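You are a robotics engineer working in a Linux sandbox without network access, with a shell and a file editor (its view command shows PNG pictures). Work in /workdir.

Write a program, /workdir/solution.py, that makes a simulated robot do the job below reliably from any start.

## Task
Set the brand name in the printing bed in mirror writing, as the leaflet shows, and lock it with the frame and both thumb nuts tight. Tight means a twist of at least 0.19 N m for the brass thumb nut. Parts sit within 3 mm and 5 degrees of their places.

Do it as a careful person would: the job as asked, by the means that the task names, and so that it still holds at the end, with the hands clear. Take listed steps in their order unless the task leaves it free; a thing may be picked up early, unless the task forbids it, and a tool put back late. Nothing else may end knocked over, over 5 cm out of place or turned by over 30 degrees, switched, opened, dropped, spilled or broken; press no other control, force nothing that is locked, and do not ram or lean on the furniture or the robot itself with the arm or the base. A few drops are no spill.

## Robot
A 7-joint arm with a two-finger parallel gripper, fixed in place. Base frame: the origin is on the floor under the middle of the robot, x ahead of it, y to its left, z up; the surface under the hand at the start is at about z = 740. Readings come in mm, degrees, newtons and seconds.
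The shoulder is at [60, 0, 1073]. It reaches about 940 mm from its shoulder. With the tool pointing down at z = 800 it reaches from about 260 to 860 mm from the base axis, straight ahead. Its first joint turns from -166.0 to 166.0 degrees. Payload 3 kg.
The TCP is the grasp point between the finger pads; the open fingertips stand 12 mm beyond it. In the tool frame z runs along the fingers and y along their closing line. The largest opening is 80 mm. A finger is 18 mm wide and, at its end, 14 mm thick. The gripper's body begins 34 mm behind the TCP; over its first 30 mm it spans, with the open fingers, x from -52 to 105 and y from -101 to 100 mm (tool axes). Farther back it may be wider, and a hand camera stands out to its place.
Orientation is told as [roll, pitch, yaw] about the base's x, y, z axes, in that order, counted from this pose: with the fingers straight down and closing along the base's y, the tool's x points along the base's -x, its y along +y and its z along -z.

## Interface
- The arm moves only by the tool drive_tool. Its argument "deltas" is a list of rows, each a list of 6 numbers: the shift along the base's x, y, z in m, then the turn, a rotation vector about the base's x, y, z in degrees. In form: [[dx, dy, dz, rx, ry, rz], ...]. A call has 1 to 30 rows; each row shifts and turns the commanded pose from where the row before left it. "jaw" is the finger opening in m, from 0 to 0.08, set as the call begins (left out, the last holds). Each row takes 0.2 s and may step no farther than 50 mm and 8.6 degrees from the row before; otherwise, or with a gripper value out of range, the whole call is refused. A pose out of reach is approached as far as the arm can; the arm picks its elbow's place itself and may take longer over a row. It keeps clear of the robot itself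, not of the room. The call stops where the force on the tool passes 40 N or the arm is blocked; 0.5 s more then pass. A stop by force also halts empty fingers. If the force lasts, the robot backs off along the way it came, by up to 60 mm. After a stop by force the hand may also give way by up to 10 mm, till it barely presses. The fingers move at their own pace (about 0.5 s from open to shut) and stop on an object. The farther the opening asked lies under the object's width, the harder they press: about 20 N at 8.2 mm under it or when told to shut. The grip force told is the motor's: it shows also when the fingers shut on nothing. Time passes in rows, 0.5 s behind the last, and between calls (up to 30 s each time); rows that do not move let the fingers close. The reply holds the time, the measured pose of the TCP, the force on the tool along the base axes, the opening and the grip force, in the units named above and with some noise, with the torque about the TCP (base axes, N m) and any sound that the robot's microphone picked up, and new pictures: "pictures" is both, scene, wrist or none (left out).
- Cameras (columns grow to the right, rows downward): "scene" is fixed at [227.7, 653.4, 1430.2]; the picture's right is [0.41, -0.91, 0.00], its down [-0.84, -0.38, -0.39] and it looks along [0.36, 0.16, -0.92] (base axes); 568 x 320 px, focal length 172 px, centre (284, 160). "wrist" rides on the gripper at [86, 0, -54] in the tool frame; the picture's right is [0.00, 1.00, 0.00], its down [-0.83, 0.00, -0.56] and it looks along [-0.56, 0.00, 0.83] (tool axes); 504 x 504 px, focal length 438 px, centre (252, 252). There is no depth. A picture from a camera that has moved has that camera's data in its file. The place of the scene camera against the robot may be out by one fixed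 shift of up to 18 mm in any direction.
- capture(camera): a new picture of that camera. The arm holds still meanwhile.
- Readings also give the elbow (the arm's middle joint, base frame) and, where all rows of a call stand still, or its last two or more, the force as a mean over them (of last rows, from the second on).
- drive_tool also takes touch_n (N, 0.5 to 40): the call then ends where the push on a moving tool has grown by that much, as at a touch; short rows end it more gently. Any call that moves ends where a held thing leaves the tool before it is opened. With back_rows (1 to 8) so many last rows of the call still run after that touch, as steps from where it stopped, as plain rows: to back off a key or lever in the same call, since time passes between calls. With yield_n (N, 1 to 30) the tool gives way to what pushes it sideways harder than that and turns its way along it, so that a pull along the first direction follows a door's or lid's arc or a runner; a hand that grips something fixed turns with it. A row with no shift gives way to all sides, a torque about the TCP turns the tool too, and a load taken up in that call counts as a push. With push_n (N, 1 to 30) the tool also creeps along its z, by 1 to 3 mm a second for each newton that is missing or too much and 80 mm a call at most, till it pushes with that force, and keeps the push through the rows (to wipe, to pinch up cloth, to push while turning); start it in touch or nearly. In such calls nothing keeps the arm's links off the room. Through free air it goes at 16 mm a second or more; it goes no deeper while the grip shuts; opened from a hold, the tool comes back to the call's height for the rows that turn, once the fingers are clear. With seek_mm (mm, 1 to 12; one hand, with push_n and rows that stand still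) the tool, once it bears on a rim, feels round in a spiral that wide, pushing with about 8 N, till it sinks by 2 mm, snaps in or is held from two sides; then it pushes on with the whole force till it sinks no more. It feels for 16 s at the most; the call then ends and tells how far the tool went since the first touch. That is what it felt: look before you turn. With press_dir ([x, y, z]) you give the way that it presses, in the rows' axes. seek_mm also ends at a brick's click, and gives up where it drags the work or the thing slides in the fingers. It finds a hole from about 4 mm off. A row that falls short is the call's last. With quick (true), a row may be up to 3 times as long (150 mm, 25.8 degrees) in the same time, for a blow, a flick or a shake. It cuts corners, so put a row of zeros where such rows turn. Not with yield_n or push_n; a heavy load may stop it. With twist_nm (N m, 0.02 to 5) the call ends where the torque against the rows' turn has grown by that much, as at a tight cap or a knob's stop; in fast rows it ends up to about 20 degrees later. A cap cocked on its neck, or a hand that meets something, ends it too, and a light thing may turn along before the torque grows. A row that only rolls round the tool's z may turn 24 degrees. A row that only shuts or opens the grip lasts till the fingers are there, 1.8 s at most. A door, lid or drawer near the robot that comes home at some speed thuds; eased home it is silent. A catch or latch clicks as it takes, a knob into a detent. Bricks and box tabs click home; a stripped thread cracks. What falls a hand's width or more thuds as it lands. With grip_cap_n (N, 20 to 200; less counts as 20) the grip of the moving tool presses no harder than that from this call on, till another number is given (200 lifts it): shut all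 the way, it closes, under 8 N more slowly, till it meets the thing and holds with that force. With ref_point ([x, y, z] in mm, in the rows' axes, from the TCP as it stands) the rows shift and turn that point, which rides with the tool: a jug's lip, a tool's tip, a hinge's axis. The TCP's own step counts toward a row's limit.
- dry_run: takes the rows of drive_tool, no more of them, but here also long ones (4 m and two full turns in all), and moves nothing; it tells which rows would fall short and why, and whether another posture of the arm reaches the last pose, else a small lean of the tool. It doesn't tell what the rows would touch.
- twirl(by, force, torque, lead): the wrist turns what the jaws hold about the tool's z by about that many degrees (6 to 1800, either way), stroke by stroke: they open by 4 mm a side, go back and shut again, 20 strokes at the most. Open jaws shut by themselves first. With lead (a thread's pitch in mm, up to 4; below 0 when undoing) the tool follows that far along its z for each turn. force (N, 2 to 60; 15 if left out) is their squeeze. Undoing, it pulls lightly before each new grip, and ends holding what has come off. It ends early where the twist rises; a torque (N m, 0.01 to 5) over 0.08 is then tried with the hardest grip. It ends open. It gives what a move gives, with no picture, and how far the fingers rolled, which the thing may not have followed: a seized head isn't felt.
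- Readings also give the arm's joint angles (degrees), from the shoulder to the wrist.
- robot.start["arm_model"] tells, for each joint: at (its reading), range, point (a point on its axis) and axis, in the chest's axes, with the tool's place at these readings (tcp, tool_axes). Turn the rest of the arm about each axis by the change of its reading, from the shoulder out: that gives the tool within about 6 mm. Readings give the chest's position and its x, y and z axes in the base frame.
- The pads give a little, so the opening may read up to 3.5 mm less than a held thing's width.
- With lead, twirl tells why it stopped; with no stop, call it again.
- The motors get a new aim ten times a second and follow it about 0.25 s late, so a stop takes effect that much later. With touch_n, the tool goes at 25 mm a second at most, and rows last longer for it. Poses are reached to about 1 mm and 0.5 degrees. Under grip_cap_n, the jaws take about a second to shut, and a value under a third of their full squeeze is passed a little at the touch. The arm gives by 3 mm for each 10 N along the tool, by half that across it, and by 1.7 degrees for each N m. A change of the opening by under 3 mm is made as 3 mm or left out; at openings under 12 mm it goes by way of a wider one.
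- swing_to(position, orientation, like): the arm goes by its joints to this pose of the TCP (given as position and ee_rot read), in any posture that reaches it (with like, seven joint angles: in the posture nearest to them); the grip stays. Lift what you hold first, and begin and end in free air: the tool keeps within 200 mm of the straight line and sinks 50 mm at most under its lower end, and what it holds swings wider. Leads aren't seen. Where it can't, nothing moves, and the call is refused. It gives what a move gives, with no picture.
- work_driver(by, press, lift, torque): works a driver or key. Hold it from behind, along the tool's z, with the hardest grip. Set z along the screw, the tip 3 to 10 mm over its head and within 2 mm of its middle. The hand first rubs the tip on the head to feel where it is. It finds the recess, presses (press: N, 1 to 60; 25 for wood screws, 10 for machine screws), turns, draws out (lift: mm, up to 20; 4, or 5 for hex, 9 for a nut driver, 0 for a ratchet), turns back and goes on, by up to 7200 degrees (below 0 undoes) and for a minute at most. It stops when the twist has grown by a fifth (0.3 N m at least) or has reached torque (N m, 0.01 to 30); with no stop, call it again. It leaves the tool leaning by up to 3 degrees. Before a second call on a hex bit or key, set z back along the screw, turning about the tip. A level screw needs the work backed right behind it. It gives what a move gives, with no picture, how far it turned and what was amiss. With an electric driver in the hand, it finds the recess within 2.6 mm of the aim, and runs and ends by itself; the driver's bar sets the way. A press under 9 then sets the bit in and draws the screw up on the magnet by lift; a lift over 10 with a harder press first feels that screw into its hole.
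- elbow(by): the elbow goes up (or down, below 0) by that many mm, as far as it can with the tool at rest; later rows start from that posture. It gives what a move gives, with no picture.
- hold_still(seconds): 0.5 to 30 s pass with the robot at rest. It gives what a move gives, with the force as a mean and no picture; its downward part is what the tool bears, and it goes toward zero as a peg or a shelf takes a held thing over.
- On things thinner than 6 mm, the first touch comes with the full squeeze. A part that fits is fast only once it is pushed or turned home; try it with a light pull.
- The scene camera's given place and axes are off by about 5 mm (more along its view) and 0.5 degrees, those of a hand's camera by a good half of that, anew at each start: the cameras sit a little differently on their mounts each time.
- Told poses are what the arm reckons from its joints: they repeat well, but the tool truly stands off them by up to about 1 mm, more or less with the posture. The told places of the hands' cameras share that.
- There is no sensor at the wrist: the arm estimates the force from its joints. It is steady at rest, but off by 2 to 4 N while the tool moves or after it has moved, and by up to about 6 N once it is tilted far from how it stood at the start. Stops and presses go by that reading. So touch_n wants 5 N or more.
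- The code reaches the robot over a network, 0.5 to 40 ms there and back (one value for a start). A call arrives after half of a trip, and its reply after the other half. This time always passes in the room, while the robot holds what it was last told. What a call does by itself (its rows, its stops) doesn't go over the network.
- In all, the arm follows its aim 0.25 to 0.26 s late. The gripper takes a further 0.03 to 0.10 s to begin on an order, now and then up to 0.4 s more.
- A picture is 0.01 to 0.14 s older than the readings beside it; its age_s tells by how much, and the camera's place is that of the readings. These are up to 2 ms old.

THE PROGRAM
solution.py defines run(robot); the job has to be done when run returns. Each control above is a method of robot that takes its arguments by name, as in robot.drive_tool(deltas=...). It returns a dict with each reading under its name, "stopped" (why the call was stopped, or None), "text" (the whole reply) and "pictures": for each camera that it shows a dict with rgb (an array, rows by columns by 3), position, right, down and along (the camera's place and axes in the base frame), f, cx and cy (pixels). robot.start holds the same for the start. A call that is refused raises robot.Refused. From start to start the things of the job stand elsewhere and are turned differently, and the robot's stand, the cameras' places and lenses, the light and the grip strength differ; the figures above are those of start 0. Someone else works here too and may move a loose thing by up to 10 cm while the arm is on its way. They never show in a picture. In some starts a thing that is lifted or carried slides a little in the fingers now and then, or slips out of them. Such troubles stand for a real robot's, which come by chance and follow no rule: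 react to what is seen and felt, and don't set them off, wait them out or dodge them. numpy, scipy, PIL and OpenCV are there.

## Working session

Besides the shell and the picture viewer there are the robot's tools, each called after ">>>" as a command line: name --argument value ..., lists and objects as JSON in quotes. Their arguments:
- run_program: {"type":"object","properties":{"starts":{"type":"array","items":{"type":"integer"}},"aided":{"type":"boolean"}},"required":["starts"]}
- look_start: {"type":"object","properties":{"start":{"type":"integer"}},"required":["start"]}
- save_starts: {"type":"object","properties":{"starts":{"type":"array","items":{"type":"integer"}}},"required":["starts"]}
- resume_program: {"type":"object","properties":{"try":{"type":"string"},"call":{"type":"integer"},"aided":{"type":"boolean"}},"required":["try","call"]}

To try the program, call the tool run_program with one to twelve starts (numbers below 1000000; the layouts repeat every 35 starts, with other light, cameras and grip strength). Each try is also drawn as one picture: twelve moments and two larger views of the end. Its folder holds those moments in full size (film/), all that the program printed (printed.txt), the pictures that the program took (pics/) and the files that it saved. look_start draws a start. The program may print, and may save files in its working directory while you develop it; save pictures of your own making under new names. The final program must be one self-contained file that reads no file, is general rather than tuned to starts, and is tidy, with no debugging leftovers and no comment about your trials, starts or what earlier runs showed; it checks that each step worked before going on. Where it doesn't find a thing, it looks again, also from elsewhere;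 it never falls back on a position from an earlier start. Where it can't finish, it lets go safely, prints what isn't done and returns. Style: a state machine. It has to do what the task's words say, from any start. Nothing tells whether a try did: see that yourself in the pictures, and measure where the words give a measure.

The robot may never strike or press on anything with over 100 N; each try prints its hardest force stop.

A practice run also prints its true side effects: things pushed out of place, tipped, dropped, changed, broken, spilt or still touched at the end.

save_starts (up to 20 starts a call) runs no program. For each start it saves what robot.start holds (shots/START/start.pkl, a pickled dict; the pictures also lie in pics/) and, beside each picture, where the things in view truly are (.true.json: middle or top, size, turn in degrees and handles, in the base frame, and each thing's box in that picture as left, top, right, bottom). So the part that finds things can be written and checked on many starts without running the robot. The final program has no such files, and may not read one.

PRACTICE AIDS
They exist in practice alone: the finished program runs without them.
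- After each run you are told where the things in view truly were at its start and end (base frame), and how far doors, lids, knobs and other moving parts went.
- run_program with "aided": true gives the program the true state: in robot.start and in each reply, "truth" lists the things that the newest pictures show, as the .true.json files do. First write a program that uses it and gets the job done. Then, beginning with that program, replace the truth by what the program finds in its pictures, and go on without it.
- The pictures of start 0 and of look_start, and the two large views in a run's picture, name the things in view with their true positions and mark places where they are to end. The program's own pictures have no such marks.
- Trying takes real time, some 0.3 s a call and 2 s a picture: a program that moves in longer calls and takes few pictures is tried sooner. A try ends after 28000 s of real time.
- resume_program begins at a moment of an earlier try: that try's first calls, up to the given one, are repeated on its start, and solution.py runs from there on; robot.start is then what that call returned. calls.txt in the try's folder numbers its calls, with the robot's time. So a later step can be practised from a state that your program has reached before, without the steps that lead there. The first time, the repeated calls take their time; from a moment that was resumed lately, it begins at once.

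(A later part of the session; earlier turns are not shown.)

View /workdir/v/a.png

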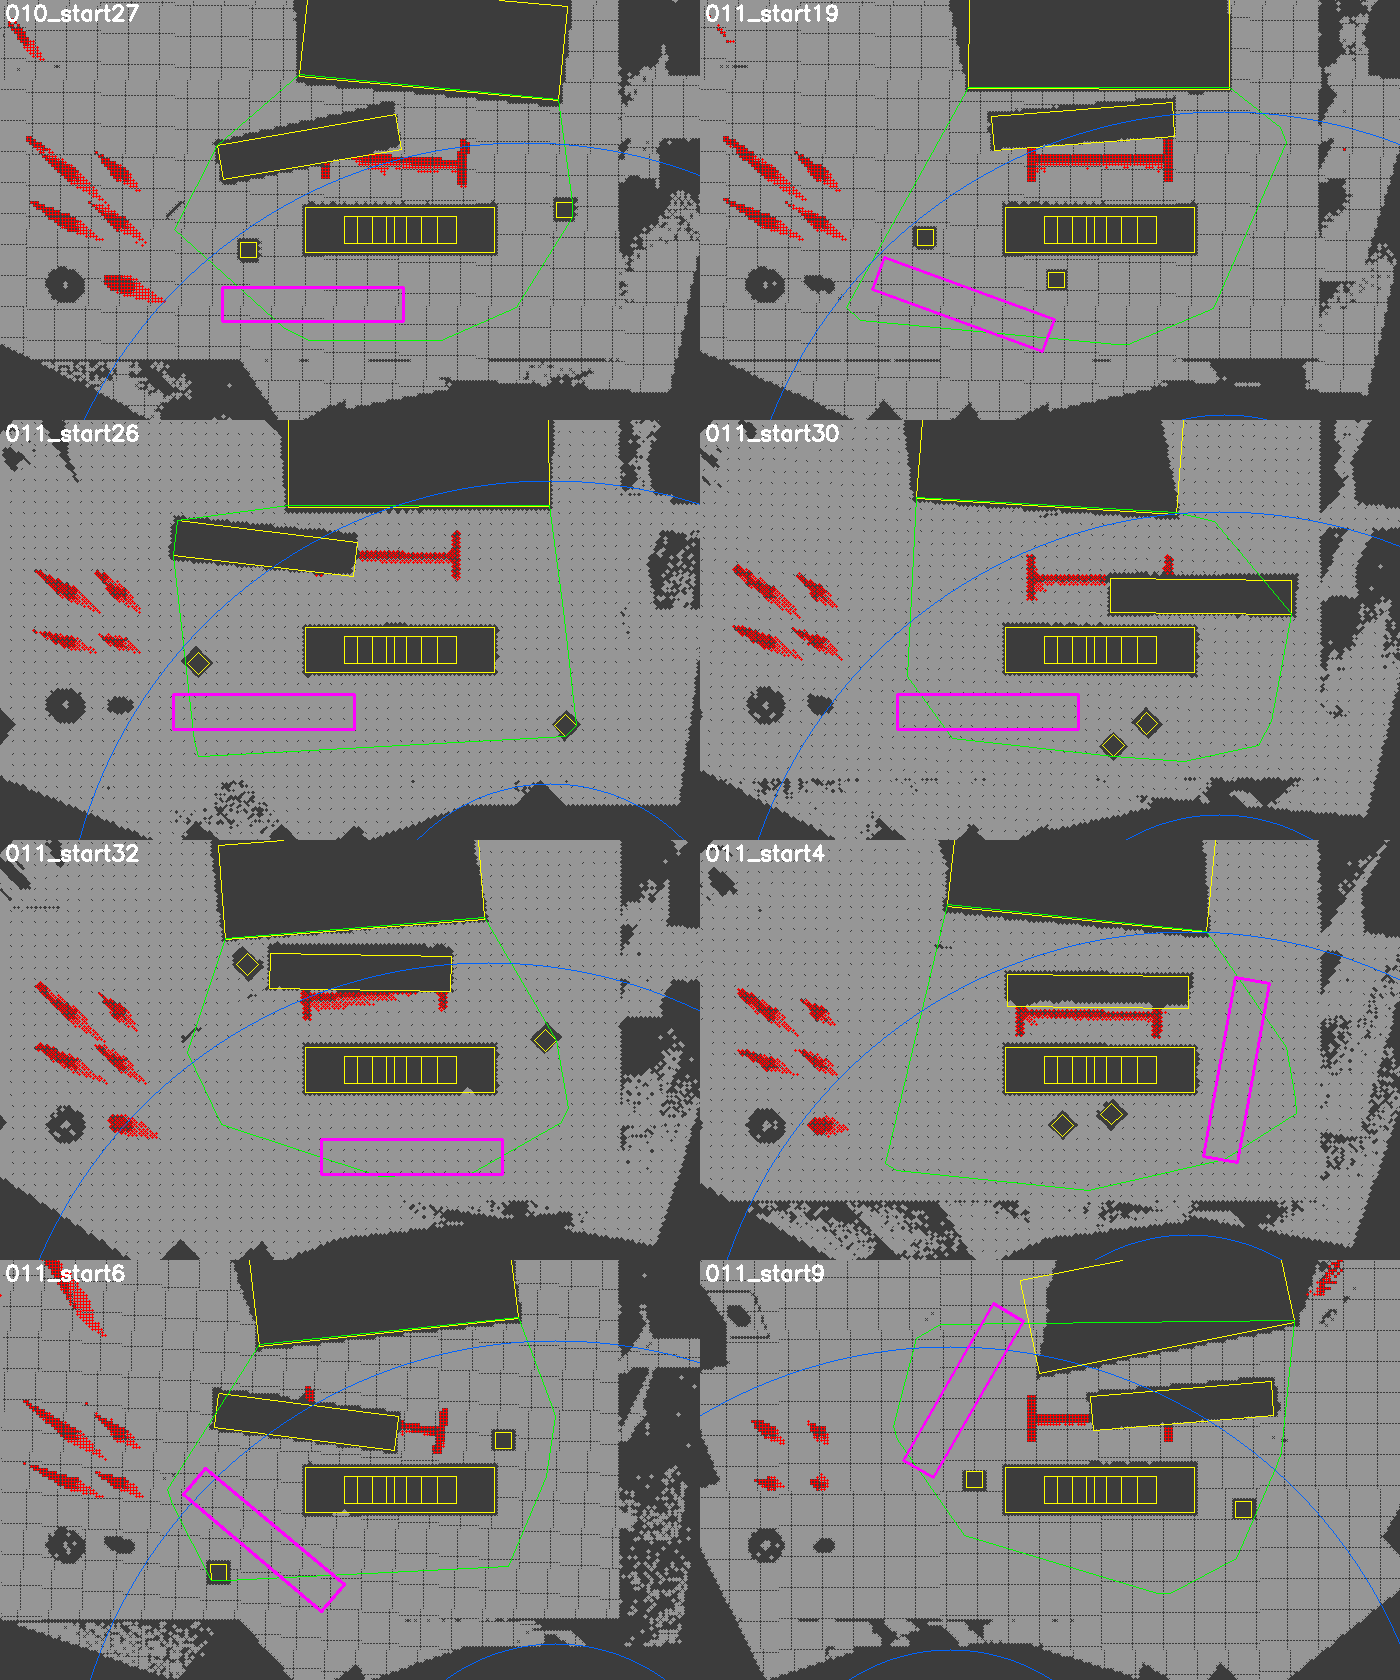

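```bash
cd /workdir; sed -n 55,420p src/p6_job.py; python3 -m pyflakes main.py 2>/dev/null | head
```

```text
    def run(self, state=State.FIND_BED):
        while state is not State.DONE:
            try:
                state = getattr(self, state.name.lower())()
            except (Setback, self.robot.Refused) as setback:
                self.trouble = str(setback)
                state = State.DONE if state in (State.GIVE_UP, State.WITHDRAW) else State.RECOVER

    def open_steps(self):
        return [name for name in STEPS
                if name not in self.scene.seated or name in NUTS and name not in self.tight]

    # Moving and looking

    def view(self):
        held = None if self.held is None else apply(self.held, corners(SHAPES[self.part].boxes))
        return View(self.arm.reading, self.camera, held)

    def travel(self, goal, **options):
        load = [] if self.held is None else [(SHAPES[self.part], self.held)]
        way = self.planner.way(goal, self.arm.opening, load)
        if way is None:
            raise Setback("there is no clear way for the hand")
        if not self.arm.follow(way, **options):
            raise Setback("the arm was stopped on its way")

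    def look_at(self, target, distance, yaws, pitches=(20, 10, 0, -10, -20, -30)):
        """A view of the target from the first of these attitudes that has room, or None."""
        points = np.vstack([self.scene.known_points(), self.scene.clutter])
        for pitch, yaw in itertools.product(pitches, yaws):
            hand = pose(yaw=yaw, pitch=pitch)
            hand[:3, 3] = target - apply(hand @ self.camera.mount, [0, -0.05 * distance, distance])
            if (self.arm.reaches(hand, 10, 20) and self.planner.room(hand, points) > 25
                    and gap(finger_boxes(FULL_OPENING), hand, points) > 25
                    and norm(hand[:2, 3] - self.arm.shoulder[:2]) > 240):
                self.travel(hand, picture=True, jaw=FULL_OPENING / 1000)
                return self.view()
        return None

    def views_round(self, place, distance):
        """Views of this place from up to four sides, each taken when it is asked for."""
        target = place[:3, 3] + [0, 0, 15]
        for turn in (0, 155, 80, -70):
            view = self.look_at(target, distance, [self.arm.bearing(target) + turn],
                                (10, 20, 0, -10, -20))
            if view:
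                yield view

    def observe(self, views):
        """Notes the frame and the standing parts that the views show; gives their names."""
        scene, fits = self.scene, {}
        blocks = [found for view in views for found in find_blocks(view, scene.table)]
        for letter, found in sorted(blocks, key=lambda each: each[1].matched):
            if letter not in scene.seated and found.matched > 0.65:
                fits[letter] = found.pose
        nuts = [found for view in views for found in find_nuts(view, scene.table)]
        for found in sorted(nuts, key=lambda each: -each.matched):
            free = [nut for nut in NUTS if nut not in scene.seated and nut not in fits]
            taken = [fits.get(nut) for nut in NUTS if nut in fits]
            taken += [scene.bed @ scene.seated[nut] for nut in NUTS if nut in scene.seated]
            if free and all(apart(found.pose, other) > 20 for other in taken):
                fits[min(free, key=lambda nut: apart(scene.loose[nut], found.pose)
                         if nut in scene.loose else 20)] = found.pose
        if "frame" not in scene.seated and (self.part == "frame" or "frame" not in scene.loose):
            found = None
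            if "frame" in scene.loose:
                found = fit(views, SHAPES["frame"], scene.loose["frame"], (3, 3, 3, 3, 1, 1))
            if found is None or found.matched < 0.6:
                found = find_frame(views, scene.table)
            if found is not None and found.matched > 0.6 and found.shown > 0.4:
                fits["frame"] = found.pose
        scene.loose.update(fits)
        return set(fits)

    def observe_anyhow(self, views, near, reach, searched=()):
        """Notes the part where it doesn't stand on the table; gives whether it was found."""
        name, scene = self.part, self.scene
        scene.loose.pop(name, None)
        if name != "frame":
            finder = Silhouettes(views, SHAPES[name], scene.things(), scene.table)
            place = finder.find(near, reach, searched)
            if place is not None:
                scene.loose[name] = scene.stood_up(place) if scene.stands(place) else place
        return name in scene.loose

    def refit_bed(self, view):
        """The bed's pose as it is seen from close by, where the arm's own errors cancel."""
        scene = self.scene
        found = fit([view], scene.among_seated(BED), scene.bed, (1.5, 1.5, 0.1, 0, 0, 0.2))
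        if found.matched < 0.4 and found.shown > 0.1:
            raise Setback("the bed isn't where it was")
        return found.pose

    def refit_held(self, view):
        """Sees how the part lies in the fingers, where it may have slid or swung."""
        shape, spread = SHAPES[self.part], (3, 0.5, 3, 1, 5, 1)
        found = fit_held(view, shape, self.held, spread)
        if found.matched < 0.5:
            guesses = [pose(x, 0, z, 0, pitch) @ self.held for x, z, pitch
                       in itertools.product((-5, 0, 5), (0, -5, -10), (-20, -10, 0, 10, 20))]
            found = max((fit_held(view, shape, guess, spread) for guess in guesses),
                        key=lambda each: each.matched)
        if found.matched < 0.4:
            raise Setback(f"the part '{self.part}' isn't seen in the hand")
        self.held = found.pose

    def seen_seated(self, view, name):
        """The part's pose in the bed's frame if the view shows it in its seat, else None."""
        scene, seat = self.scene, seats_of(name)[0]
        if name in NUTS:
            fits = [fit([view], NUT, scene.bed @ pose(*seat[:2, 3], z), (0.3, 0.3, 2, 0, 0, 0))
                    for z in (NUT_SEAT, NUT_START)]
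            found, within = max(fits, key=lambda each: each.matched), (1.5, 1.5, 8.0, 1, 1, 1)
        else:
            shape = FACES.get(name) or scene.among_seated(SHAPES[name], seat, without=name)
            found = fit([view], shape, scene.bed @ seat, (2, 2, 0.1, 0, 0, 2))
            within = (2.2, 2.0, 1.0, 1, 1, 4.0)
        place = inv(scene.bed) @ found.pose
        seated = found.matched > 0.55 and (abs(step_between(seat, place)) < within).all()
        return place if seated else None

    # Gripping

    def plan_grasp(self):
        """Chooses the grasp for the part as it lies; gives its cost."""
        name, scene = self.part, self.scene
        if any(cover in scene.seated for cover in COVERS[name]):
            raise Setback(f"the part '{name}' is out of place under a later one")
        grasps = list(moving_grasps(name))
        if name == "frame" or tilt_of(scene.loose[name]) < UPRIGHT:
            grasps += setting_grasps(name)
        self.grasp, cost = self.planner.best_grasp(name, scene.loose[name], grasps)
        return cost

    def holds(self):
        return self.grasp.width - 5.0 < self.arm.opening < self.grasp.opening - JAW_PLAY + 2.5

    def lift(self, **options):
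        """Raises the held part to the height at which it is carried."""
        arm = self.arm
        bottom = lowest(SHAPES[self.part].boxes, arm.aim @ self.held) - self.scene.table
        return arm.move(raised(arm.aim, max(CARRY_HEIGHT + 5 - bottom, 20.0)), step=15.0, **options)

    def let_go(self):
        """Opens the fingers and draws them out."""
        self.held = None
        self.arm.set_jaw(self.grasp.opening)
        self.arm.feel(self.arm.aim @ pose(z=12), 10.0)
        self.arm.move(self.arm.aim @ pose(z=HOVER - 12), step=20.0)

    # States

    def find_bed(self):
        """Looks round from high up, to both sides of where the hand is."""
        arm, scene = self.arm, self.scene
        arm.move(raised(arm.aim, max(0.0, scene.table + 350 - arm.aim[2, 3])))
        first = arm.bearing(arm.aim[:3, 3])
        for radius, turn in itertools.product((560, 720, 420), (0, 35, -35, 70, -70)):
            target = arm.shoulder * [1, 1, 0] + apply(pose(yaw=first + turn), [radius, 0, scene.table])
            view = self.look_at(target, 470, [first + turn], (10, 0, -10))
            bed = view and find_bed(view, scene.table, scene.among_seated(BED))
            if bed is not None:
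                scene.bed = bed
                return State.INSPECT if self.calibrated else State.FIND_LEAFLET
        raise Setback("the printing bed wasn't found")

    def find_leaflet(self):
        """Finds the leaflet that stands behind the bed, so as to keep clear of it."""
        scene = self.scene
        for distance, x in itertools.product((520, 430), (0, 120, -120)):
            view = self.look_at(apply(scene.bed, [x, 260, 80]), distance, [yaw_of(scene.bed) + 90],
                                (-10, -20))
            scene.leaflet = view and find_leaflet(view, scene.bed)
            if scene.leaflet is not None:
                break
        return State.CALIBRATE

    def calibrate(self):
        """Finds the camera's mount from views of the bed, and feels the bed's height."""
        scene, arm = self.scene, self.arm
        views = [self.look_at(apply(scene.bed, [0, 0, BED_TOP]), 330, [yaw_of(scene.bed) + turn],
                              (10, 0, -10)) for turn in (20, 100, 180)]
        views = [view for view in views if view]
        found = calibrate(views, scene.bed, 4.0) if views else None
        if found is None or found.matched < 0.5:
            raise Setback("the views of the bed don't agree")
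        scene.bed = found.pose
        on_top = scene.bed @ pose(POCKET_LENGTH / 2 + 16, 0, BED_TOP + FINGER_TIP, 180)
        self.travel(raised(on_top, 45), jaw=0.0)
        if arm.feel(raised(on_top, 10)) or not arm.feel(raised(on_top, -10), 5.0):
            raise Setback("the bed's top wasn't felt where it was seen")
        scene.table = scene.bed[2, 3] = arm.hand[2, 3] - FINGER_TIP - BED_TOP
        for x in (60, -100):
            self.travel(scene.bed @ pose(x, 0, 100, 180))
            arm.set_jaw(FULL_OPENING, picture=True)
            views.append(self.view())
        found = calibrate(views, scene.bed, 0.0)
        if found.matched < 0.5:
            raise Setback("the views of the bed don't agree")
        scene.bed, self.calibrated = found.pose, True
        return State.SURVEY

    def survey(self):
        """Looks over the table round the bed, along two rows and from two sides."""
        views = []
        for y, xs, turn in ((110, range(300, -501, -160), 155), (-70, range(-500, 301, 160), 0)):
            for x in xs:
                target = apply(self.scene.bed, [x, y, 15])
                views.append(self.look_at(target, 400, [self.arm.bearing(target) + turn]))
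        views = [view for view in views if view]
        if self.part not in self.observe(views) and self.part is not None:
            self.observe_anyhow(views, apply(self.scene.bed, [-100, 0, 0]), 560, self.searched)
        self.scene.carve(views)
        return State.CHOOSE

    def choose(self):
        """Takes up the first step that isn't done."""
        scene = self.scene
        if not self.open_steps():
            return State.WITHDRAW
        name = self.part = self.open_steps()[0]
        self.tries[name] += 1
        if self.tries[name] > TRIES_PER_STEP:
            return State.GIVE_UP
        if name in scene.seated:
            return State.TIGHTEN
        if name not in scene.loose:
            self.tries[name] += 2
            self.trouble = f"the part '{name}' wasn't found"
            return State.SURVEY
        return State.LOCATE if scene.stands(scene.loose[name]) else State.SEARCH

    def locate(self):
        """Looks at the part, from further sides while it isn't seen or is hard to get at."""
        name, scene, seen = self.part, self.scene, False
        for view in self.views_round(scene.loose[name], 380 if name == "frame" else 280):
            seen |= name in self.observe([view])
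            if seen:
                scene.carve([view])
                if self.plan_grasp() < 30:
                    break
        return State.PICK if seen else State.SEARCH

    def search(self):
        """Looks from all sides for a part that may have fallen, and may lie anyhow."""
        name, scene = self.part, self.scene
        near = scene.loose[name][:3, 3]
        views = list(self.views_round(scene.loose[name], 380 if name == "frame" else 340))
        if any(self.seen_seated(view, name) is not None for view in views):
            scene.seat(name)
            return State.CHOOSE
        seen = name in self.observe(views) and fit(
            views, SHAPES[name], scene.loose[name], (1, 1, 0.1, 0, 0, 1)).matched > 0.5
        if not seen and not self.observe_anyhow(views, near, 180):
            self.searched.append(near)
            return State.CHOOSE
        self.searched.clear()
        scene.carve(views)
        if seen and scene.stands(scene.loose[name]):
            return State.INSPECT
        self.plan_grasp()
        return State.PICK

    def pick(self):
        """Comes down on the part by feel, grips and lifts it."""
        name, scene, arm, grasp = self.part, self.scene, self.arm, self.grasp
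        if grasp is None:
            raise Setback(f"the part '{name}' can't be reached")
        place = scene.loose[name]
        self.planner.tried.append(place @ grasp.hand)
        self.travel(place @ grasp.hand @ pose(z=HOVER), picture=True, jaw=grasp.opening / 1000)
        if grasp.sets or name == "frame" or scene.stands(place):
            spread = ((2, 2, 1, 1, 0.3, 0.5) if name == "frame" else
                      (2, 2, 0.1, 0, 0, 2) if scene.stands(place) else (2, 2, 1, 1, 1, 2))
            place, matched, _ = fit([self.view()], SHAPES[name], place, spread)
            if matched < 0.5:
                raise Setback(f"the part '{name}' isn't where it was")
        hand = place @ grasp.hand
        arm.move(hand @ pose(z=HOVER - 10))
        arm.feel(hand @ pose(z=-grasp.sink), 7.0)
        if step_between(hand, arm.hand)[2] > 2.5:
            raise Setback(f"the hand met something over the part '{name}'")
        arm.set_jaw(0.0)
        if not self.holds():
            raise Setback(f"the part '{name}' wasn't gripped")
        x, _, z, _, pitch, _ = step_between(arm.hand, hand)
        self.held = pose(x, 0, z, 0, pitch) @ inv(squared(grasp.hand))
        scene.take(name)
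        if not self.lift(picture=grasp.sets):
            raise Setback(f"the part '{name}' wasn't lifted")
        if not grasp.sets:
            return State.SHIFT
        self.refit_held(self.view())
        return State.SET

    def shift(self):
        """Puts the part down, as upright as may be, where it can be taken afresh."""
        name, scene, arm = self.part, self.scene, self.arm
        place = self.planner.free_place(name, self.held, self.grasp.opening)
        if place is None:
            raise Setback(f"there is no free place for the part '{name}'")
        hand = place @ inv(self.held)
        self.planner.tried.append(hand)
        self.travel(raised(hand, CARRY_HEIGHT + 5))
        arm.feel(raised(hand, -6), 7.0)
        if arm.empty or arm.hand[2, 3] > hand[2, 3] + 9:
            raise Setback(f"the part '{name}' wasn't put down")
        scene.loose[name] = scene.stood_up(place)
        self.let_go()
        return State.INSPECT

    def set(self):
        """Lowers the part into its seat by feel, swaying it where it catches."""
        name, scene, arm = self.part, self.scene, self.arm
        seat = self.planner.seat_for(name, self.held)
        if seat is None:
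            return State.SHIFT
        mouth, home, sway = ENTRIES[name]
        last_in_row = name in BRAND[1:] and STEPS[STEPS.index(name) + 1] not in scene.seated
        aside = pose(x=-3.0 if last_in_row else 0.0)
        self.travel(raised(scene.bed @ aside @ seat, CARRY_HEIGHT + 2 - seat[2, 3]) @ inv(self.held),
                    picture=True)
        view = self.view()
        self.refit_held(view)
        if self.planner.seat_for(name, self.held) is None:
            return State.SHIFT
        bed = scene.bed if name == "frame" else self.refit_bed(view)
        hand = bed @ seat @ inv(self.held)
        clearance = mouth + 2 - seat[2, 3]
        arm.feel(raised(bed @ aside @ seat, clearance) @ inv(self.held))
        arm.settle(raised(hand, clearance), self.held[:3, 3])
        for attempt in range(4):
            if attempt:
                arm.jiggle(sway, 6.0)
            arm.feel(raised(arm.aim, hand[2, 3] - 3 - arm.aim[2, 3]))
            short = (arm.hand @ self.held)[2, 3] - scene.table - home
            if short < 1.8 or not self.holds():
                break
        if short >= 1.8 or name in NUTS and short < -3.0 or not self.holds():
            raise Setback(f"the part '{name}' didn't go into its seat")
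        scene.seat(name)
        if name in NUTS:
            self.tight.discard(name)
            return State.TIGHTEN
        self.let_go()
        return State.INSPECT

    def tighten(self):
        """Screws the nut down until the fingers slide on it, and measures the twist it stands."""
        name, scene, arm = self.part, self.scene, self.arm
        opening = 2 * NUT_RADIUS + JAW_PLAY
        self.grasp = Grasp(pose(z=FINGER_TIP + 4), 2 * NUT_RADIUS, opening, 0, True)
        grip = scene.bed @ self.planner.seat_for(name, inv(self.grasp.hand)) @ self.grasp.hand
        if self.held is None:
            self.travel(raised(grip, HOVER), jaw=opening / 1000)
            if arm.feel(grip):
                raise Setback(f"the hand met something over the {name}")
        self.held, self.trouble = None, f"the {name} didn't get tight"
        slides = 0
        for _ in range(NUT_STROKES):
            arm.set_jaw(0.0, grip_cap_n=NUT_GRIP)
            if not self.holds():
                break
            slides += arm.stroke(end=110)
            arm.set_jaw(opening)
```

>>> run_program --starts '[0,4,6,8,9,19,22,27,30,32,33,34]' --aided true

```text
start 0: the program ran to its end; ended at 838 s after 548 calls; force stops 0; side effects: none; picture: runs/022_start0/film.png
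truly, at the start (base frame, mm): letter m block middle [156.0, 732.0, 756.0], turned 19.0 degrees; letter a block middle [228.0, 483.0, 756.0], turned -6.0 degrees; letter r block middle [571.0, 411.0, 756.0], turned 25.0 degrees; letter l block middle [441.0, 312.0, 756.0], turned -161.0 degrees; letter i block middle [361.0, 310.0, 756.0], turned 163.0 degrees; letter c block middle [104.0, 632.0, 756.0], turned -132.0 degrees; letter o block middle [323.0, 387.0, 756.0], turned 13.0 degrees; letter t block middle [107.0, 784.0, 756.0], turned -106.0 degrees; locking frame middle [255.0, 777.0, 742.0], turned -47.0 degrees; brass thumb nut middle [227.0, 660.0, 747.0], turned 20.0 degrees; brass thumb nut middle [561.0, 346.0, 747.0], turned -141.0 degrees; printing bed middle [359.0, 501.0, 759.0], turned -45.0 degrees; frame rest middle [440.0, 582.0, 747.0], turned -45.0 degrees
truly, at the end (base frame, mm): letter m block middle [411.0, 446.0, 768.0], turned -45.0 degrees; letter a block middle [392.0, 466.0, 768.0], turned -45.0 degrees; letter r block middle [374.0, 483.0, 768.0], turned -45.0 degrees; letter l block middle [359.0, 498.0, 768.0], turned -45.0 degrees; letter i block middle [347.0, 510.0, 768.0], turned -45.0 degrees; letter c block middle [335.0, 522.0, 768.0], turned -45.0 degrees; letter o block middle [319.0, 539.0, 768.0], turned 135.0 degrees; letter t block middle [303.0, 555.0, 768.0], turned -45.0 degrees; locking frame middle [358.0, 501.0, 764.0], turned -46.0 degrees; brass thumb nut middle [449.0, 407.0, 774.0], turned -1.0 degrees; brass thumb nut middle [267.0, 593.0, 774.0], turned -76.0 degrees; printing bed middle [358.0, 500.0, 759.0], turned -46.0 degrees; frame rest middle [440.0, 582.0, 747.0], turned -45.0 degrees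; leaflet middle [644.0, 685.0, 873.0], turned -39.0 degrees
real 1322 cpu 28 calls 549

start 4: the program ran to its end; ended at 1150 s after 703 calls; force stops 0; side effects: none; picture: runs/022_start4/film.png
truly, at the start (base frame, mm): letter m block middle [151.0, 689.0, 756.0], turned 28.0 degrees; letter a block middle [220.0, 400.0, 756.0], turned 125.0 degrees; letter r block middle [379.0, 301.0, 756.0], turned 98.0 degrees; letter l block middle [575.0, 305.0, 756.0], turned 134.0 degrees; letter i block middle [422.0, 259.0, 756.0], turned -101.0 degrees; letter c block middle [303.0, 791.0, 756.0], turned -142.0 degrees; letter o block middle [525.0, 251.0, 756.0], turned 47.0 degrees; letter t block middle [32.0, 633.0, 756.0], turned -77.0 degrees; locking frame middle [447.0, 592.0, 756.0], turned 134.0 degrees; brass thumb nut middle [254.0, 481.0, 747.0], turned -136.0 degrees; brass thumb nut middle [322.0, 438.0, 747.0], turned -159.0 degrees; printing bed middle [359.0, 501.0, 759.0], turned -45.0 degrees; frame rest middle [410.0, 577.0, 747.0], turned -46.0 degrees; leaflet middle [577.0, 758.0, 873.0], turned -51.0 degrees
truly, at the end (base frame, mm): letter m block middle [410.0, 447.0, 768.0], turned -45.0 degrees; letter a block middle [390.0, 467.0, 768.0], turned -45.0 degrees; letter r block middle [373.0, 484.0, 768.0], turned -45.0 degrees; letter l block middle [358.0, 500.0, 768.0], turned -45.0 degrees; letter i block middle [346.0, 511.0, 768.0], turned -45.0 degrees; letter c block middle [334.0, 524.0, 768.0], turned -45.0 degrees; letter o block middle [317.0, 540.0, 768.0], turned 135.0 degrees; letter t block middle [301.0, 556.0, 768.0], turned -45.0 degrees; locking frame middle [357.0, 502.0, 764.0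], turned -45.0 degrees; brass thumb nut middle [449.0, 409.0, 774.0], turned -107.0 degrees; brass thumb nut middle [265.0, 593.0, 774.0], turned -111.0 degrees; printing bed middle [357.0, 501.0, 759.0], turned -45.0 degrees; frame rest middle [414.0, 570.0, 747.0], turned -46.0 degrees; leaflet middle [577.0, 758.0, 873.0], turned -51.0 degrees
truly, parts that move: light switch rocker turns from -7 (shut) to 7 (open) degrees: 7 at the start, 7 to 7 on the way, 7 at the end
real 1817 cpu 33 calls 704

start 6: the program ran to its end; ended at 880 s after 533 calls; force stops 0; side effects: none; picture: runs/022_start6/film.png
truly, at the start (base frame, mm): letter m block middle [579.0, 491.0, 756.0], turned 15.0 degrees; letter a block middle [603.0, 600.0, 756.0], turned -161.0 degrees; letter r block middle [495.0, 251.0, 756.0], turned -171.0 degrees; letter l block middle [728.0, 23.0, 756.0], turned 18.0 degrees; letter i block middle [623.0, 36.0, 756.0], turned -151.0 degrees; letter c block middle [508.0, 459.0, 756.0], turned 133.0 degrees; letter o block middle [533.0, 365.0, 756.0], turned -160.0 degrees; letter t block middle [495.0, 97.0, 756.0], turned -3.0 degrees; locking frame middle [717.0, 400.0, 751.0], turned -97.0 degrees; brass thumb nut middle [475.0, 542.0, 747.0], turned -111.0 degrees; brass thumb nut middle [687.0, 83.0, 747.0], turned 34.0 degrees; pour cone middle [518.0, 690.0, 758.0], turned -180.0 degrees
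truly, at the end (base frame, mm): letter m block middle [608.0, 173.0, 768.0], turned -90.0 degrees; letter a block middle [608.0, 201.0, 768.0], turned -90.0 degrees; letter r block middle [609.0, 226.0, 768.0], turned -90.0 degrees; letter l block middle [609.0, 247.0, 768.0], turned -90.0 degrees; letter i block middle [608.0, 264.0, 768.0], turned -90.0 degrees; letter c block middle [609.0, 281.0, 768.0], turned -90.0 degrees; letter o block middle [609.0, 305.0, 768.0], turned -90.0 degrees; letter t block middle [609.0, 328.0, 768.0], turned -91.0 degrees; locking frame middle [609.0, 249.0, 764.0], turned 90.0 degrees; brass thumb nut middle [608.0, 119.0, 774.0], turned -132.0 degrees; brass thumb nut middle [609.0, 379.0, 774.0], turned -31.0 degrees; printing bed middle [608.0, 249.0, 759.0], turned -90.0 degrees; frame rest middle [719.0, 292.0, 747.0], turned -100.0 degrees; leaflet middle [956.0, 278.0, 873.0], turned -84.0 degrees
real 1352 cpu 27 calls 534

start 8: the program ran to its end; ended at 924 s after 430 calls; force stops 0; side effects: none; picture: runs/022_start8/film.png
truly, at the start (base frame, mm): letter m block middle [297.0, 488.0, 756.0], turned -151.0 degrees; letter a block middle [210.0, 502.0, 756.0], turned 138.0 degrees; letter r block middle [366.0, 430.0, 756.0], turned 67.0 degrees; letter l block middle [595.0, 411.0, 756.0], turned -108.0 degrees; letter i block middle [353.0, 350.0, 756.0], turned -140.0 degrees; letter c block middle [348.0, 829.0, 756.0], turned 21.0 degrees; letter o block middle [509.0, 340.0, 756.0], turned -38.0 degrees; letter t block middle [217.0, 730.0, 756.0], turned 119.0 degrees; locking frame middle [485.0, 583.0, 756.0], turned -42.0 degrees; brass thumb nut middle [147.0, 667.0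, 747.0], turned -168.0 degrees; brass thumb nut middle [648.0, 450.0, 747.0], turned -47.0 degrees; printing bed middle [394.0, 536.0, 759.0], turned -45.0 degrees
truly, at the end (base frame, mm): letter m block middle [448.0, 482.0, 768.0], turned -45.0 degrees; letter a block middle [428.0, 502.0, 768.0], turned -45.0 degrees; letter r block middle [411.0, 519.0, 768.0], turned -45.0 degrees; letter l block middle [396.0, 534.0, 768.0], turned -45.0 degrees; letter i block middle [384.0, 546.0, 768.0], turned -45.0 degrees; letter c block middle [372.0, 558.0, 768.0], turned -45.0 degrees; letter o block middle [355.0, 575.0, 768.0], turned 134.0 degrees; letter t block middle [339.0, 591.0, 768.0], turned -46.0 degrees; locking frame middle [485.0, 583.0, 756.0], turned -42.0 degrees; brass thumb nut middle [147.0, 667.0, 747.0], turned -168.0 degrees; brass thumb nut middle [486.0, 443.0, 774.0], turned 8.0 degrees; printing bed middle [394.0, 536.0, 759.0], turned -45.0 degrees; frame rest middle [485.0, 583.0, 747.0], turned -42.0 degrees; leaflet middle [641.0, 734.0, 873.0], turned -45.0 degrees
Not done: frame, second nut. Last trouble: the part 'frame' is out of place under a later one.
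real 1194 cpu 42 calls 431

start 9: the program ran to its end; ended at 983 s after 599 calls; force stops 0; side effects: none; picture: runs/022_start9/film.png
truly, at the start (base frame, mm): letter m block middle [32.0, 801.0, 756.0], turned -59.0 degrees; letter a block middle [95.0, 506.0, 756.0], turned -59.0 degrees; letter r block middle [567.0, 613.0, 756.0], turned 72.0 degrees; letter l block middle [402.0, 412.0, 756.0], turned -178.0 degrees; letter i block middle [301.0, 438.0, 756.0], turned 102.0 degrees; letter c block middle [-9.0, 656.0, 756.0], turned 107.0 degrees; letter o block middle [496.0, 452.0, 756.0], turned 104.0 degrees; letter t block middle [112.0, 698.0, 756.0], turned 84.0 degrees; locking frame middle [433.0, 693.0, 751.0], turned -175.0 degrees; brass thumb nut middle [531.0, 526.0, 747.0], turned 57.0 degrees; printing bed middle [300.0, 558.0, 759.0], turned 0.0 degrees; frame rest middle [300.0, 673.0, 747.0], turned 0.0 degrees
truly, at the end (base frame, mm): letter m block middle [375.0, 558.0, 768.0], turned 0.0 degrees; letter a block middle [347.0, 558.0, 768.0], turned 0.0 degrees; letter r block middle [323.0, 558.0, 768.0], turned 0.0 degrees; letter l block middle [301.0, 558.0, 768.0], turned 0.0 degrees; letter i block middle [285.0, 557.0, 768.0], turned -180.0 degrees; letter c block middle [267.0, 558.0, 768.0], turned 0.0 degrees; letter o block middle [244.0, 558.0, 768.0], turned -180.0 degrees; letter t block middle [221.0, 558.0, 768.0], turned 0.0 degrees; locking frame middle [433.0, 693.0, 751.0], turned -175.0 degrees; brass thumb nut middle [430.0, 557.0, 774.0], turned 177.0 degrees; leaflet middle [385.0, 886.0, 873.0], turned 12.0 degrees; frame rest middle [300.0, 673.0, 747.0], turned 0.0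 degrees; printing bed middle [300.0, 558.0, 759.0], turned 0.0 degrees
truly, parts that move: light switch rocker turns from -7 (shut) to 7 (open) degrees: 7 at the start, 7 to 7 on the way, 7 at the end
real 1399 cpu 28 calls 600

start 19: the program ran to its end; ended at 955 s after 542 calls; force stops 0; side effects: none; picture: runs/022_start19/film.png
truly, at the start (base frame, mm): letter m block middle [539.0, 582.0, 756.0], turned -133.0 degrees; letter a block middle [567.0, 422.0, 756.0], turned 164.0 degrees; letter r block middle [834.0, 43.0, 756.0], turned 89.0 degrees; letter l block middle [495.0, 163.0, 756.0], turned -92.0 degrees; letter i block middle [551.0, 29.0, 756.0], turned -75.0 degrees; letter c block middle [536.0, 216.0, 756.0], turned 67.0 degrees; letter o block middle [803.0, -75.0, 756.0], turned 20.0 degrees; letter t block middle [517.0, 327.0, 756.0], turned -45.0 degrees; locking frame middle [825.0, 227.0, 751.0], turned 94.0 degrees; brass thumb nut middle [646.0, 481.0, 747.0], turned -38.0 degrees; brass thumb nut middle [578.0, 270.0, 747.0], turned 68.0 degrees
truly, at the end (base frame, mm): letter m block middle [659.0, 125.0, 768.0], turned -90.0 degrees; letter a block middle [659.0, 153.0, 768.0], turned -90.0 degrees; letter r block middle [659.0, 177.0, 768.0], turned -90.0 degrees; letter l block middle [658.0, 199.0, 768.0], turned -90.0 degrees; letter i block middle [658.0, 215.0, 768.0], turned 90.0 degrees; letter c block middle [658.0, 233.0, 768.0], turned -90.0 degrees; letter o block middle [658.0, 256.0, 768.0], turned 90.0 degrees; letter t block middle [658.0, 279.0, 768.0], turned -91.0 degrees; locking frame middle [825.0, 227.0, 751.0], turned 94.0 degrees; brass thumb nut middle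 [658.0, 330.0, 774.0], turned -7.0 degrees; brass thumb nut middle [658.0, 70.0, 774.0], turned 118.0 degrees; frame rest middle [773.0, 200.0, 747.0], turned -90.0 degrees; printing bed middle [658.0, 200.0, 759.0], turned -90.0 degrees; leaflet middle [985.0, 200.0, 873.0], turned -90.0 degrees
real 1300 cpu 37 calls 543

start 22: the program ran to its end; ended at 1606 s after 1089 calls; force stops 0; side effects: none; picture: runs/022_start22/film.png
truly, at the start (base frame, mm): letter m block middle [266.0, 552.0, 756.0], turned -137.0 degrees; letter a block middle [263.0, 428.0, 756.0], turned 100.0 degrees; letter r block middle [467.0, 315.0, 756.0], turned 10.0 degrees; letter l block middle [601.0, 379.0, 756.0], turned -38.0 degrees; letter i block middle [569.0, 404.0, 756.0], turned 125.0 degrees; letter c block middle [207.0, 689.0, 756.0], turned -45.0 degrees; letter o block middle [392.0, 408.0, 756.0], turned 114.0 degrees; letter t block middle [388.0, 814.0, 756.0], turned -55.0 degrees; locking frame middle [466.0, 626.0, 756.0], turned -40.0 degrees; brass thumb nut middle [319.0, 394.0, 747.0], turned -176.0 degrees
truly, at the end (base frame, mm): letter m block middle [441.0, 481.0, 768.0], turned -47.0 degrees; letter a block middle [422.0, 502.0, 768.0], turned -46.0 degrees; letter r block middle [405.0, 519.0, 768.0], turned -46.0 degrees; letter l block middle [390.0, 535.0, 768.0], turned -46.0 degrees; letter i block middle [379.0, 547.0, 768.0], turned 134.0 degrees; letter c block middle [367.0, 560.0, 768.0], turned -46.0 degrees; letter o block middle [351.0, 577.0, 768.0], turned 134.0 degrees; letter t block middle [335.0, 593.0, 768.0], turned -46.0 degrees; locking frame middle [389.0, 535.0, 764.0], turned 133.0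 degrees; brass thumb nut middle [300.0, 630.0, 774.0], turned 69.0 degrees; brass thumb nut middle [479.0, 441.0, 774.0], turned 167.0 degrees; printing bed middle [389.0, 535.0, 759.0], turned -47.0 degrees; frame rest middle [466.0, 627.0, 747.0], turned -40.0 degrees; leaflet middle [694.0, 675.0, 873.0], turned -48.0 degrees
truly, parts that move: light switch rocker turns from -7 (shut) to 7 (open) degrees: 7 at the start, 7 to 7 on the way, 7 at the end
real 2552 cpu 28 calls 1090

start 27: the program ran to its end; ended at 848 s after 378 calls; force stops 1, the hardest at 40 N; side effects: none; picture: runs/022_start27/film.png
truly, at the start (base frame, mm): letter m block middle [621.0, 183.0, 756.0], turned -12.0 degrees; letter a block middle [609.0, 284.0, 756.0], turned -7.0 degrees; letter r block middle [563.0, 216.0, 756.0], turned 2.0 degrees; letter l block middle [592.0, 34.0, 756.0], turned -175.0 degrees; letter i block middle [552.0, 136.0, 756.0], turned -96.0 degrees; letter c block middle [550.0, 361.0, 756.0], turned -26.0 degrees; letter o block middle [706.0, -10.0, 756.0], turned -66.0 degrees; letter t block middle [718.0, 541.0, 756.0], turned -133.0 degrees; locking frame middle [841.0, 346.0, 755.0], turned 100.0 degrees; brass thumb nut middle [676.0, 444.0, 747.0], turned -28.0 degrees; brass thumb nut middle [741.0, -65.0, 747.0], turned -31.0 degrees
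truly, at the end (base frame, mm): letter m block middle [709.0, 124.0, 768.0], turned -90.0 degrees; letter a block middle [708.0, 152.0, 768.0], turned -90.0 degrees; letter r block middle [708.0, 176.0, 768.0], turned -90.0 degrees; letter l block middle [708.0, 198.0, 768.0], turned -90.0 degrees; letter i block middle [708.0, 214.0, 768.0], turned -90.0 degrees; letter c block middle [708.0, 232.0, 768.0], turned -90.0 degrees; letter o block middle [708.0, 256.0, 768.0], turned 90.0 degrees; letter t block middle [708.0, 279.0, 768.0], turned -90.0 degrees; locking frame middle [568.0, 420.0, 742.0], turned 90.0 degrees; brass thumb nut middle [676.0, 444.0, 747.0], turned -28.0 degrees; printing bed middle [708.0, 200.0, 759.0], turned -90.0 degrees; frame rest middle [822.0, 208.0, 747.0], turned -93.0 degrees; leaflet middle [1029.0, 141.0, 873.0], turned -95.0 degrees
truly, parts that move: light switch rocker turns from -7 (shut) to 7 (open) degrees: 7 at the start, 7 to 7 on the way, 7 at the end
Not done: frame, first nut, second nut. Last trouble: the part 'frame' wasn't lifted.
real 1111 cpu 47 calls 379

start 30: the program ran to its end; ended at 970 s after 570 calls; force stops 0; side effects: none; picture: runs/022_start30/film.png
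truly, at the start (base frame, mm): letter m block middle [96.0, 709.0, 756.0], turned -159.0 degrees; letter a block middle [402.0, 719.0, 756.0], turned -129.0 degrees; letter r block middle [575.0, 547.0, 756.0], turned 124.0 degrees; letter l block middle [425.0, 352.0, 756.0], turned 149.0 degrees; letter i block middle [414.0, 259.0, 756.0], turned 107.0 degrees; letter c block middle [79.0, 603.0, 756.0], turned 64.0 degrees; letter o block middle [302.0, 335.0, 756.0], turned -54.0 degrees; letter t block middle [137.0, 757.0, 756.0], turned -37.0 degrees; locking frame middle [500.0, 482.0, 751.0], turned -46.0 degrees; brass thumb nut middle [293.0, 399.0, 747.0], turned -113.0 degrees; brass thumb nut middle [230.0, 412.0, 747.0], turned 38.0 degrees; printing bed middle [324.0, 536.0, 759.0], turned -45.0 degrees; frame rest middle [405.0, 618.0, 747.0], turned -45.0 degrees
truly, at the end (base frame, mm): letter m block middle [375.0, 482.0, 768.0], turned -46.0 degrees; letter a block middle [356.0, 502.0, 768.0], turned -46.0 degrees; letter r block middle [339.0, 519.0, 768.0], turned -46.0 degrees; letter l block middle [324.0, 535.0, 768.0], turned -46.0 degrees; letter i block middle [312.0, 547.0, 768.0], turned 134.0 degrees; letter c block middle [300.0, 559.0, 768.0], turned -46.0 degrees; letter o block middle [284.0, 576.0, 768.0], turned -46.0 degrees; letter t block middle [268.0, 592.0, 768.0], turned -46.0 degrees; locking frame middle [500.0, 482.0, 751.0], turned -46.0 degrees; brass thumb nut middle [232.0, 629.0, 774.0], turned -48.0 degrees; brass thumb nut middle [414.0, 443.0, 774.0], turned 83.0 degrees; printing bed middle [323.0, 536.0, 759.0], turned -46.0 degrees; frame rest middle [405.0, 618.0, 747.0], turned -45.0 degrees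; leaflet middle [500.0, 824.0, 873.0], turned -49.0 degrees
real 1481 cpu 29 calls 571

start 32: the program ran to its end; ended at 1088 s after 609 calls; force stops 0; side effects: none; picture: runs/022_start32/film.png
truly, at the start (base frame, mm): letter m block middle [154.0, 676.0, 756.0], turned 122.0 degrees; letter a block middle [301.0, 757.0, 756.0], turned 63.0 degrees; letter r block middle [460.0, 350.0, 756.0], turned -27.0 degrees; letter l block middle [376.0, 352.0, 756.0], turned -71.0 degrees; letter i block middle [413.0, 411.0, 756.0], turned 100.0 degrees; letter c block middle [270.0, 452.0, 756.0], turned 153.0 degrees; letter o block middle [524.0, 318.0, 756.0], turned 15.0 degrees; letter t block middle [191.0, 784.0, 756.0], turned 80.0 degrees; locking frame middle [461.0, 693.0, 756.0], turned -46.0 degrees; brass thumb nut middle [341.0, 829.0, 747.0], turned -164.0 degrees; brass thumb nut middle [595.0, 404.0, 747.0], turned 173.0 degrees; printing bed middle [394.0, 536.0, 759.0], turned -45.0 degrees; frame rest middle [453.0, 655.0, 747.0], turned -41.0 degrees
truly, at the end (base frame, mm): letter m block middle [448.0, 481.0, 768.0], turned -45.0 degrees; letter a block middle [428.0, 502.0, 768.0], turned -45.0 degrees; letter r block middle [411.0, 519.0, 768.0], turned -45.0 degrees; letter l block middle [395.0, 534.0, 768.0], turned -45.0 degrees; letter i block middle [384.0, 546.0, 768.0], turned 135.0 degrees; letter c block middle [372.0, 559.0, 768.0], turned -45.0 degrees; letter o block middle [356.0, 575.0, 768.0], turned 134.0 degrees; letter t block middle [338.0, 592.0, 768.0], turned -46.0 degrees; locking frame middle [395.0, 536.0, 764.0], turned 135.0 degrees; brass thumb nut middle [486.0, 443.0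, 774.0], turned 121.0 degrees; brass thumb nut middle [303.0, 628.0, 774.0], turned -117.0 degrees; printing bed middle [394.0, 535.0, 759.0], turned -45.0 degrees; frame rest middle [452.0, 656.0, 747.0], turned -40.0 degrees; leaflet middle [565.0, 824.0, 873.0], turned -40.0 degrees
real 1536 cpu 41 calls 610

start 33: the program ran to its end; ended at 951 s after 536 calls; force stops 1, the hardest at 40 N; side effects: none; picture: runs/022_start33/film.png
truly, at the start (base frame, mm): letter m block middle [197.0, 686.0, 756.0], turned -135.0 degrees; letter a block middle [76.0, 626.0, 756.0], turned -141.0 degrees; letter r block middle [210.0, 426.0, 756.0], turned 102.0 degrees; letter l block middle [445.0, 202.0, 756.0], turned -129.0 degrees; letter i block middle [570.0, 474.0, 756.0], turned -90.0 degrees; letter c block middle [200.0, 818.0, 756.0], turned -160.0 degrees; letter o block middle [480.0, 297.0, 756.0], turned 88.0 degrees; letter t block middle [281.0, 462.0, 756.0], turned 19.0 degrees; locking frame middle [411.0, 678.0, 751.0], turned 135.0 degrees; brass thumb nut middle [135.0, 500.0, 747.0], turned -141.0 degrees; brass thumb nut middle [500.0, 366.0, 747.0], turned -34.0 degrees; printing bed middle [359.0, 501.0, 759.0], turned -45.0 degrees; frame rest middle [440.0, 582.0, 747.0], turned -45.0 degrees
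truly, at the end (base frame, mm): letter m block middle [412.0, 448.0, 768.0], turned -45.0 degrees; letter a block middle [392.0, 467.0, 768.0], turned -45.0 degrees; letter r block middle [375.0, 485.0, 768.0], turned -45.0 degrees; letter l block middle [359.0, 500.0, 768.0], turned -45.0 degrees; letter i block middle [348.0, 512.0, 768.0], turned -45.0 degrees; letter c block middle [335.0, 524.0, 768.0], turned -45.0 degrees; letter o block middle [319.0, 540.0, 768.0], turned 135.0 degrees; letter t block middle [303.0, 557.0, 768.0], turned -45.0 degrees; locking frame middle [411.0, 678.0, 751.0], turned 135.0 degrees; brass thumb nut middle [450.0, 410.0, 774.0], turned 64.0 degrees; brass thumb nut middle [267.0, 593.0, 774.0], turned -36.0 degrees; leaflet middle [523.0, 787.0, 873.0], turned -44.0 degrees; frame rest middle [440.0, 582.0, 747.0], turned -45.0 degrees; printing bed middle [359.0, 501.0, 759.0], turned -45.0 degrees; corner post middle [104.0, 882.0, 775.0], turned -45.0 degrees; corner post middle [48.0, 826.0, 775.0], turned -45.0 degrees
real 1474 cpu 33 calls 537

start 34: the program ran to its end; ended at 1020 s after 580 calls; force stops 1, the hardest at 40 N; side effects: none; picture: runs/022_start34/film.png
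truly, at the start (base frame, mm): letter m block middle [57.0, 513.0, 756.0], turned -124.0 degrees; letter a block middle [28.0, 737.0, 756.0], turned 99.0 degrees; letter r block middle [242.0, 343.0, 756.0], turned 141.0 degrees; letter l block middle [199.0, 293.0, 756.0], turned 51.0 degrees; letter i block middle [599.0, 330.0, 756.0], turned 93.0 degrees; letter c block middle [173.0, 697.0, 756.0], turned -115.0 degrees; letter o block middle [449.0, 183.0, 756.0], turned 76.0 degrees; letter t block middle [136.0, 366.0, 756.0], turned 36.0 degrees; locking frame middle [347.0, 505.0, 756.0], turned 141.0 degrees; brass thumb nut middle [92.0, 428.0, 747.0], turned 155.0 degrees; brass thumb nut middle [256.0, 235.0, 747.0], turned -5.0 degrees; printing bed middle [288.0, 430.0, 759.0], turned -45.0 degrees; frame rest middle [357.0, 519.0, 747.0], turned -43.0 degrees; pour cone middle [-86.0, 677.0, 758.0], turned -135.0 degrees; corner post middle [-23.0, 755.0, 775.0], turned -45.0 degrees
truly, at the end (base frame, mm): letter m block middle [305.0, 405.0, 768.0], turned -45.0 degrees; letter a block middle [285.0, 424.0, 768.0], turned -45.0 degrees; letter r block middle [268.0, 441.0, 768.0], turned -45.0 degrees; letter l block middle [252.0, 457.0, 768.0], turned -45.0 degrees; letter i block middle [241.0, 468.0, 768.0], turned 135.0 degrees; letter c block middle [228.0, 481.0, 768.0], turned -45.0 degrees; letter o block middle [211.0, 498.0, 768.0], turned 135.0 degrees; letter t block middle [194.0, 514.0, 768.0], turned -45.0 degrees; locking frame middle [250.0, 457.0, 764.0], turned -45.0 degrees; brass thumb nut middle [344.0, 366.0, 774.0], turned -31.0 degrees; brass thumb nut middle [159.0, 549.0, 774.0], turned 28.0 degrees; printing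 bed middle [251.0, 457.0, 759.0], turned -45.0 degrees; frame rest middle [358.0, 520.0, 747.0], turned -43.0 degrees; leaflet middle [486.0, 687.0, 873.0], turned -30.0 degrees
real 1606 cpu 39 calls 581
```

```bash
cd /workdir; for r in 8 9 19 30 33; do echo "=== $r"; grep -A6 -E "(SEARCH|LOCATE) frame" runs/022_start$r/say.txt | grep -v stroke | cut -c1-200| head -14; done; grep -c '!!' runs/022_*/say.txt
```

```text
=== 8
[168] SEARCH frame t=387
[172]     seated frame ok (1.8 -1.5 -0.0 | 0.0 0.0 0.1) m0.60
[172] LOCATE first nut t=405
[173]     at (240.1 118.6 0.0 | 0.0 0.0 45.0) grasp (0.0 0.0 14.0 | 0.0 0.0 40.0) (25.0, 37.0, 0, True) cost 0 TRUE ([-268.6, -82.0, 7.3], -123, 0) ([239.1, 118.7, 7.3], -2, 0)
[173] PICK first nut t=408
[178]     held (-0.0 -0.3 -12.5 | -0.4 -0.3 0.0) change (0.3 -0.3 0.4 | -0.4 -0.2 0.0) m0.94 s1.00
[178]     width 24.5 force 20.4 [0.0, -1.4, -1.6]
--
[327] SEARCH frame t=596
[331]   !! Setback the part 'frame' is out of place under a later one
[331] RECOVER frame t=613
[334] SEARCH frame t=618
[338]   !! Setback the part 'frame' is out of place under a later one
[338] RECOVER frame t=636
=== 9
[176] SEARCH frame t=399
[180]     seated frame ok (-0.0 1.1 -0.0 | 0.0 0.0 0.1) m0.59
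[180] LOCATE first nut t=417
[181]     at (-201.9 17.4 0.0 | 0.0 0.0 -0.1) grasp (0.0 0.0 14.0 | 0.0 0.0 80.0) (25.0, 37.0, 0, True) cost 0 TRUE ([-201.6, 16.5, 6.3], 146, 0)
[181] PICK first nut t=422
[186]     held (0.1 -0.2 -13.7 | 0.4 -0.3 -90.0) change (0.8 -0.1 0.0 | -0.3 -0.3 0.0) m0.94 s1.00
[186]     width 24.2 force 23.1 [-0.5, 0.1, -3.1]
--
[377] SEARCH frame t=650
[381]   !! Setback the part 'frame' is out of place under a later one
[381] RECOVER frame t=667
[384] SEARCH frame t=671
[388]     seated frame ok (0.1 0.9 -0.0 | 0.0 0.0 0.1) m0.65
[388] LOCATE second nut t=690
=== 19
[214] SEARCH frame t=470
[218]     seated frame ok (-0.2 -1.0 0.0 | 0.0 0.0 0.3) m0.78
[218] LOCATE first nut t=487
[220]     at (-70.0 -80.8 0.2 | 0.0 0.0 89.9) grasp (0.0 0.0 14.0 | 0.0 0.0 0.0) (25.0, 37.0, 0, True) cost 2 TRUE ([-281.3, -12.0, 6.7], 52, 0) ([-70.4, -80.4, 6.7], 158, 0)
[220] PICK first nut t=497
[225]     held (1.2 -0.1 -13.6 | -0.1 -0.2 -0.0) change (0.0 -0.1 0.2 | -0.1 -0.2 -0.0) m0.94 s1.00
[225]     width 24.1 force 21.8 [0.1, -1.3, -2.5]
--
[370] SEARCH frame t=685
[374]   !! Setback the part 'frame' is out of place under a later one
[374] RECOVER frame t=703
[377] SEARCH frame t=706
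[381]     seated frame ok (-0.1 -0.5 0.0 | 0.0 0.0 0.5) m0.77
[381] LOCATE second nut t=724
=== 30
[177] SEARCH frame t=400
[181]     seated frame ok (1.7 2.0 -0.0 | 0.0 0.0 -2.4) m0.61
[181] LOCATE first nut t=418
[182]     at (21.2 -153.7 0.1 | 0.0 0.0 45.1) grasp (0.0 0.0 14.0 | 0.0 0.0 60.0) (25.0, 37.0, 0, True) cost 0 TRUE ([74.8, -118.6, 6.5], -68, 0) ([21.1, -154.1, 6.5], 83, 0)
[182] PICK first nut t=422
[187]     held (0.2 -0.3 -13.7 | 0.4 -0.3 -90.0) change (0.8 -0.3 0.3 | -0.3 -0.5 0.0) m0.88 s1.00
[187]     width 23.8 force 31.0 [0.9, 0.7, -3.1]
--
[384] SEARCH frame t=669
[388]   !! Setback the part 'frame' is out of place under a later one
[388] RECOVER frame t=687
[391] SEARCH frame t=691
[395]     seated frame ok (-0.9 1.8 -0.0 | 0.0 0.0 -0.0) m0.56
[395] LOCATE second nut t=709
=== 33
[181] SEARCH frame t=384
[185]     seated frame ok (-0.8 -0.5 -0.0 | 0.0 0.0 0.2) m0.63
[185] LOCATE first nut t=403
[187]     at (-157.8 -160.1 -0.0 | 0.0 0.0 45.0) grasp (0.0 0.0 14.0 | 0.0 0.0 -120.0) (25.0, 37.0, 0, True) cost 0 TRUE ([-157.8, -160.0, 6.2], -96, 0) ([195.0, 3.5, 6.2], 11, 0)
[187] PICK first nut t=413
[192]     held (0.3 -0.5 -12.9 | -0.1 -0.1 90.0) change (0.7 -0.5 -0.1 | 0.1 -0.2 0.0) m0.96 s1.00
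[192]     width 24.2 force 22.5 [0.0, 0.5, -0.4]
--
[339] SEARCH frame t=603
[343]   !! Setback the part 'frame' is out of place under a later one
[343] RECOVER frame t=621
[346] SEARCH frame t=626
[350]     seated frame ok (-2.1 1.2 0.0 | 0.0 0.0 0.1) m0.65
[350] LOCATE second nut t=645
runs/022_start0/say.txt:0
runs/022_start19/say.txt:3
runs/022_start22/say.txt:0
runs/022_start27/say.txt:3
runs/022_start30/say.txt:4
runs/022_start32/say.txt:5
runs/022_start33/say.txt:3
runs/022_start34/say.txt:2
runs/022_start4/say.txt:0
runs/022_start6/say.txt:0
runs/022_start8/say.txt:15
runs/022_start9/say.txt:3
```

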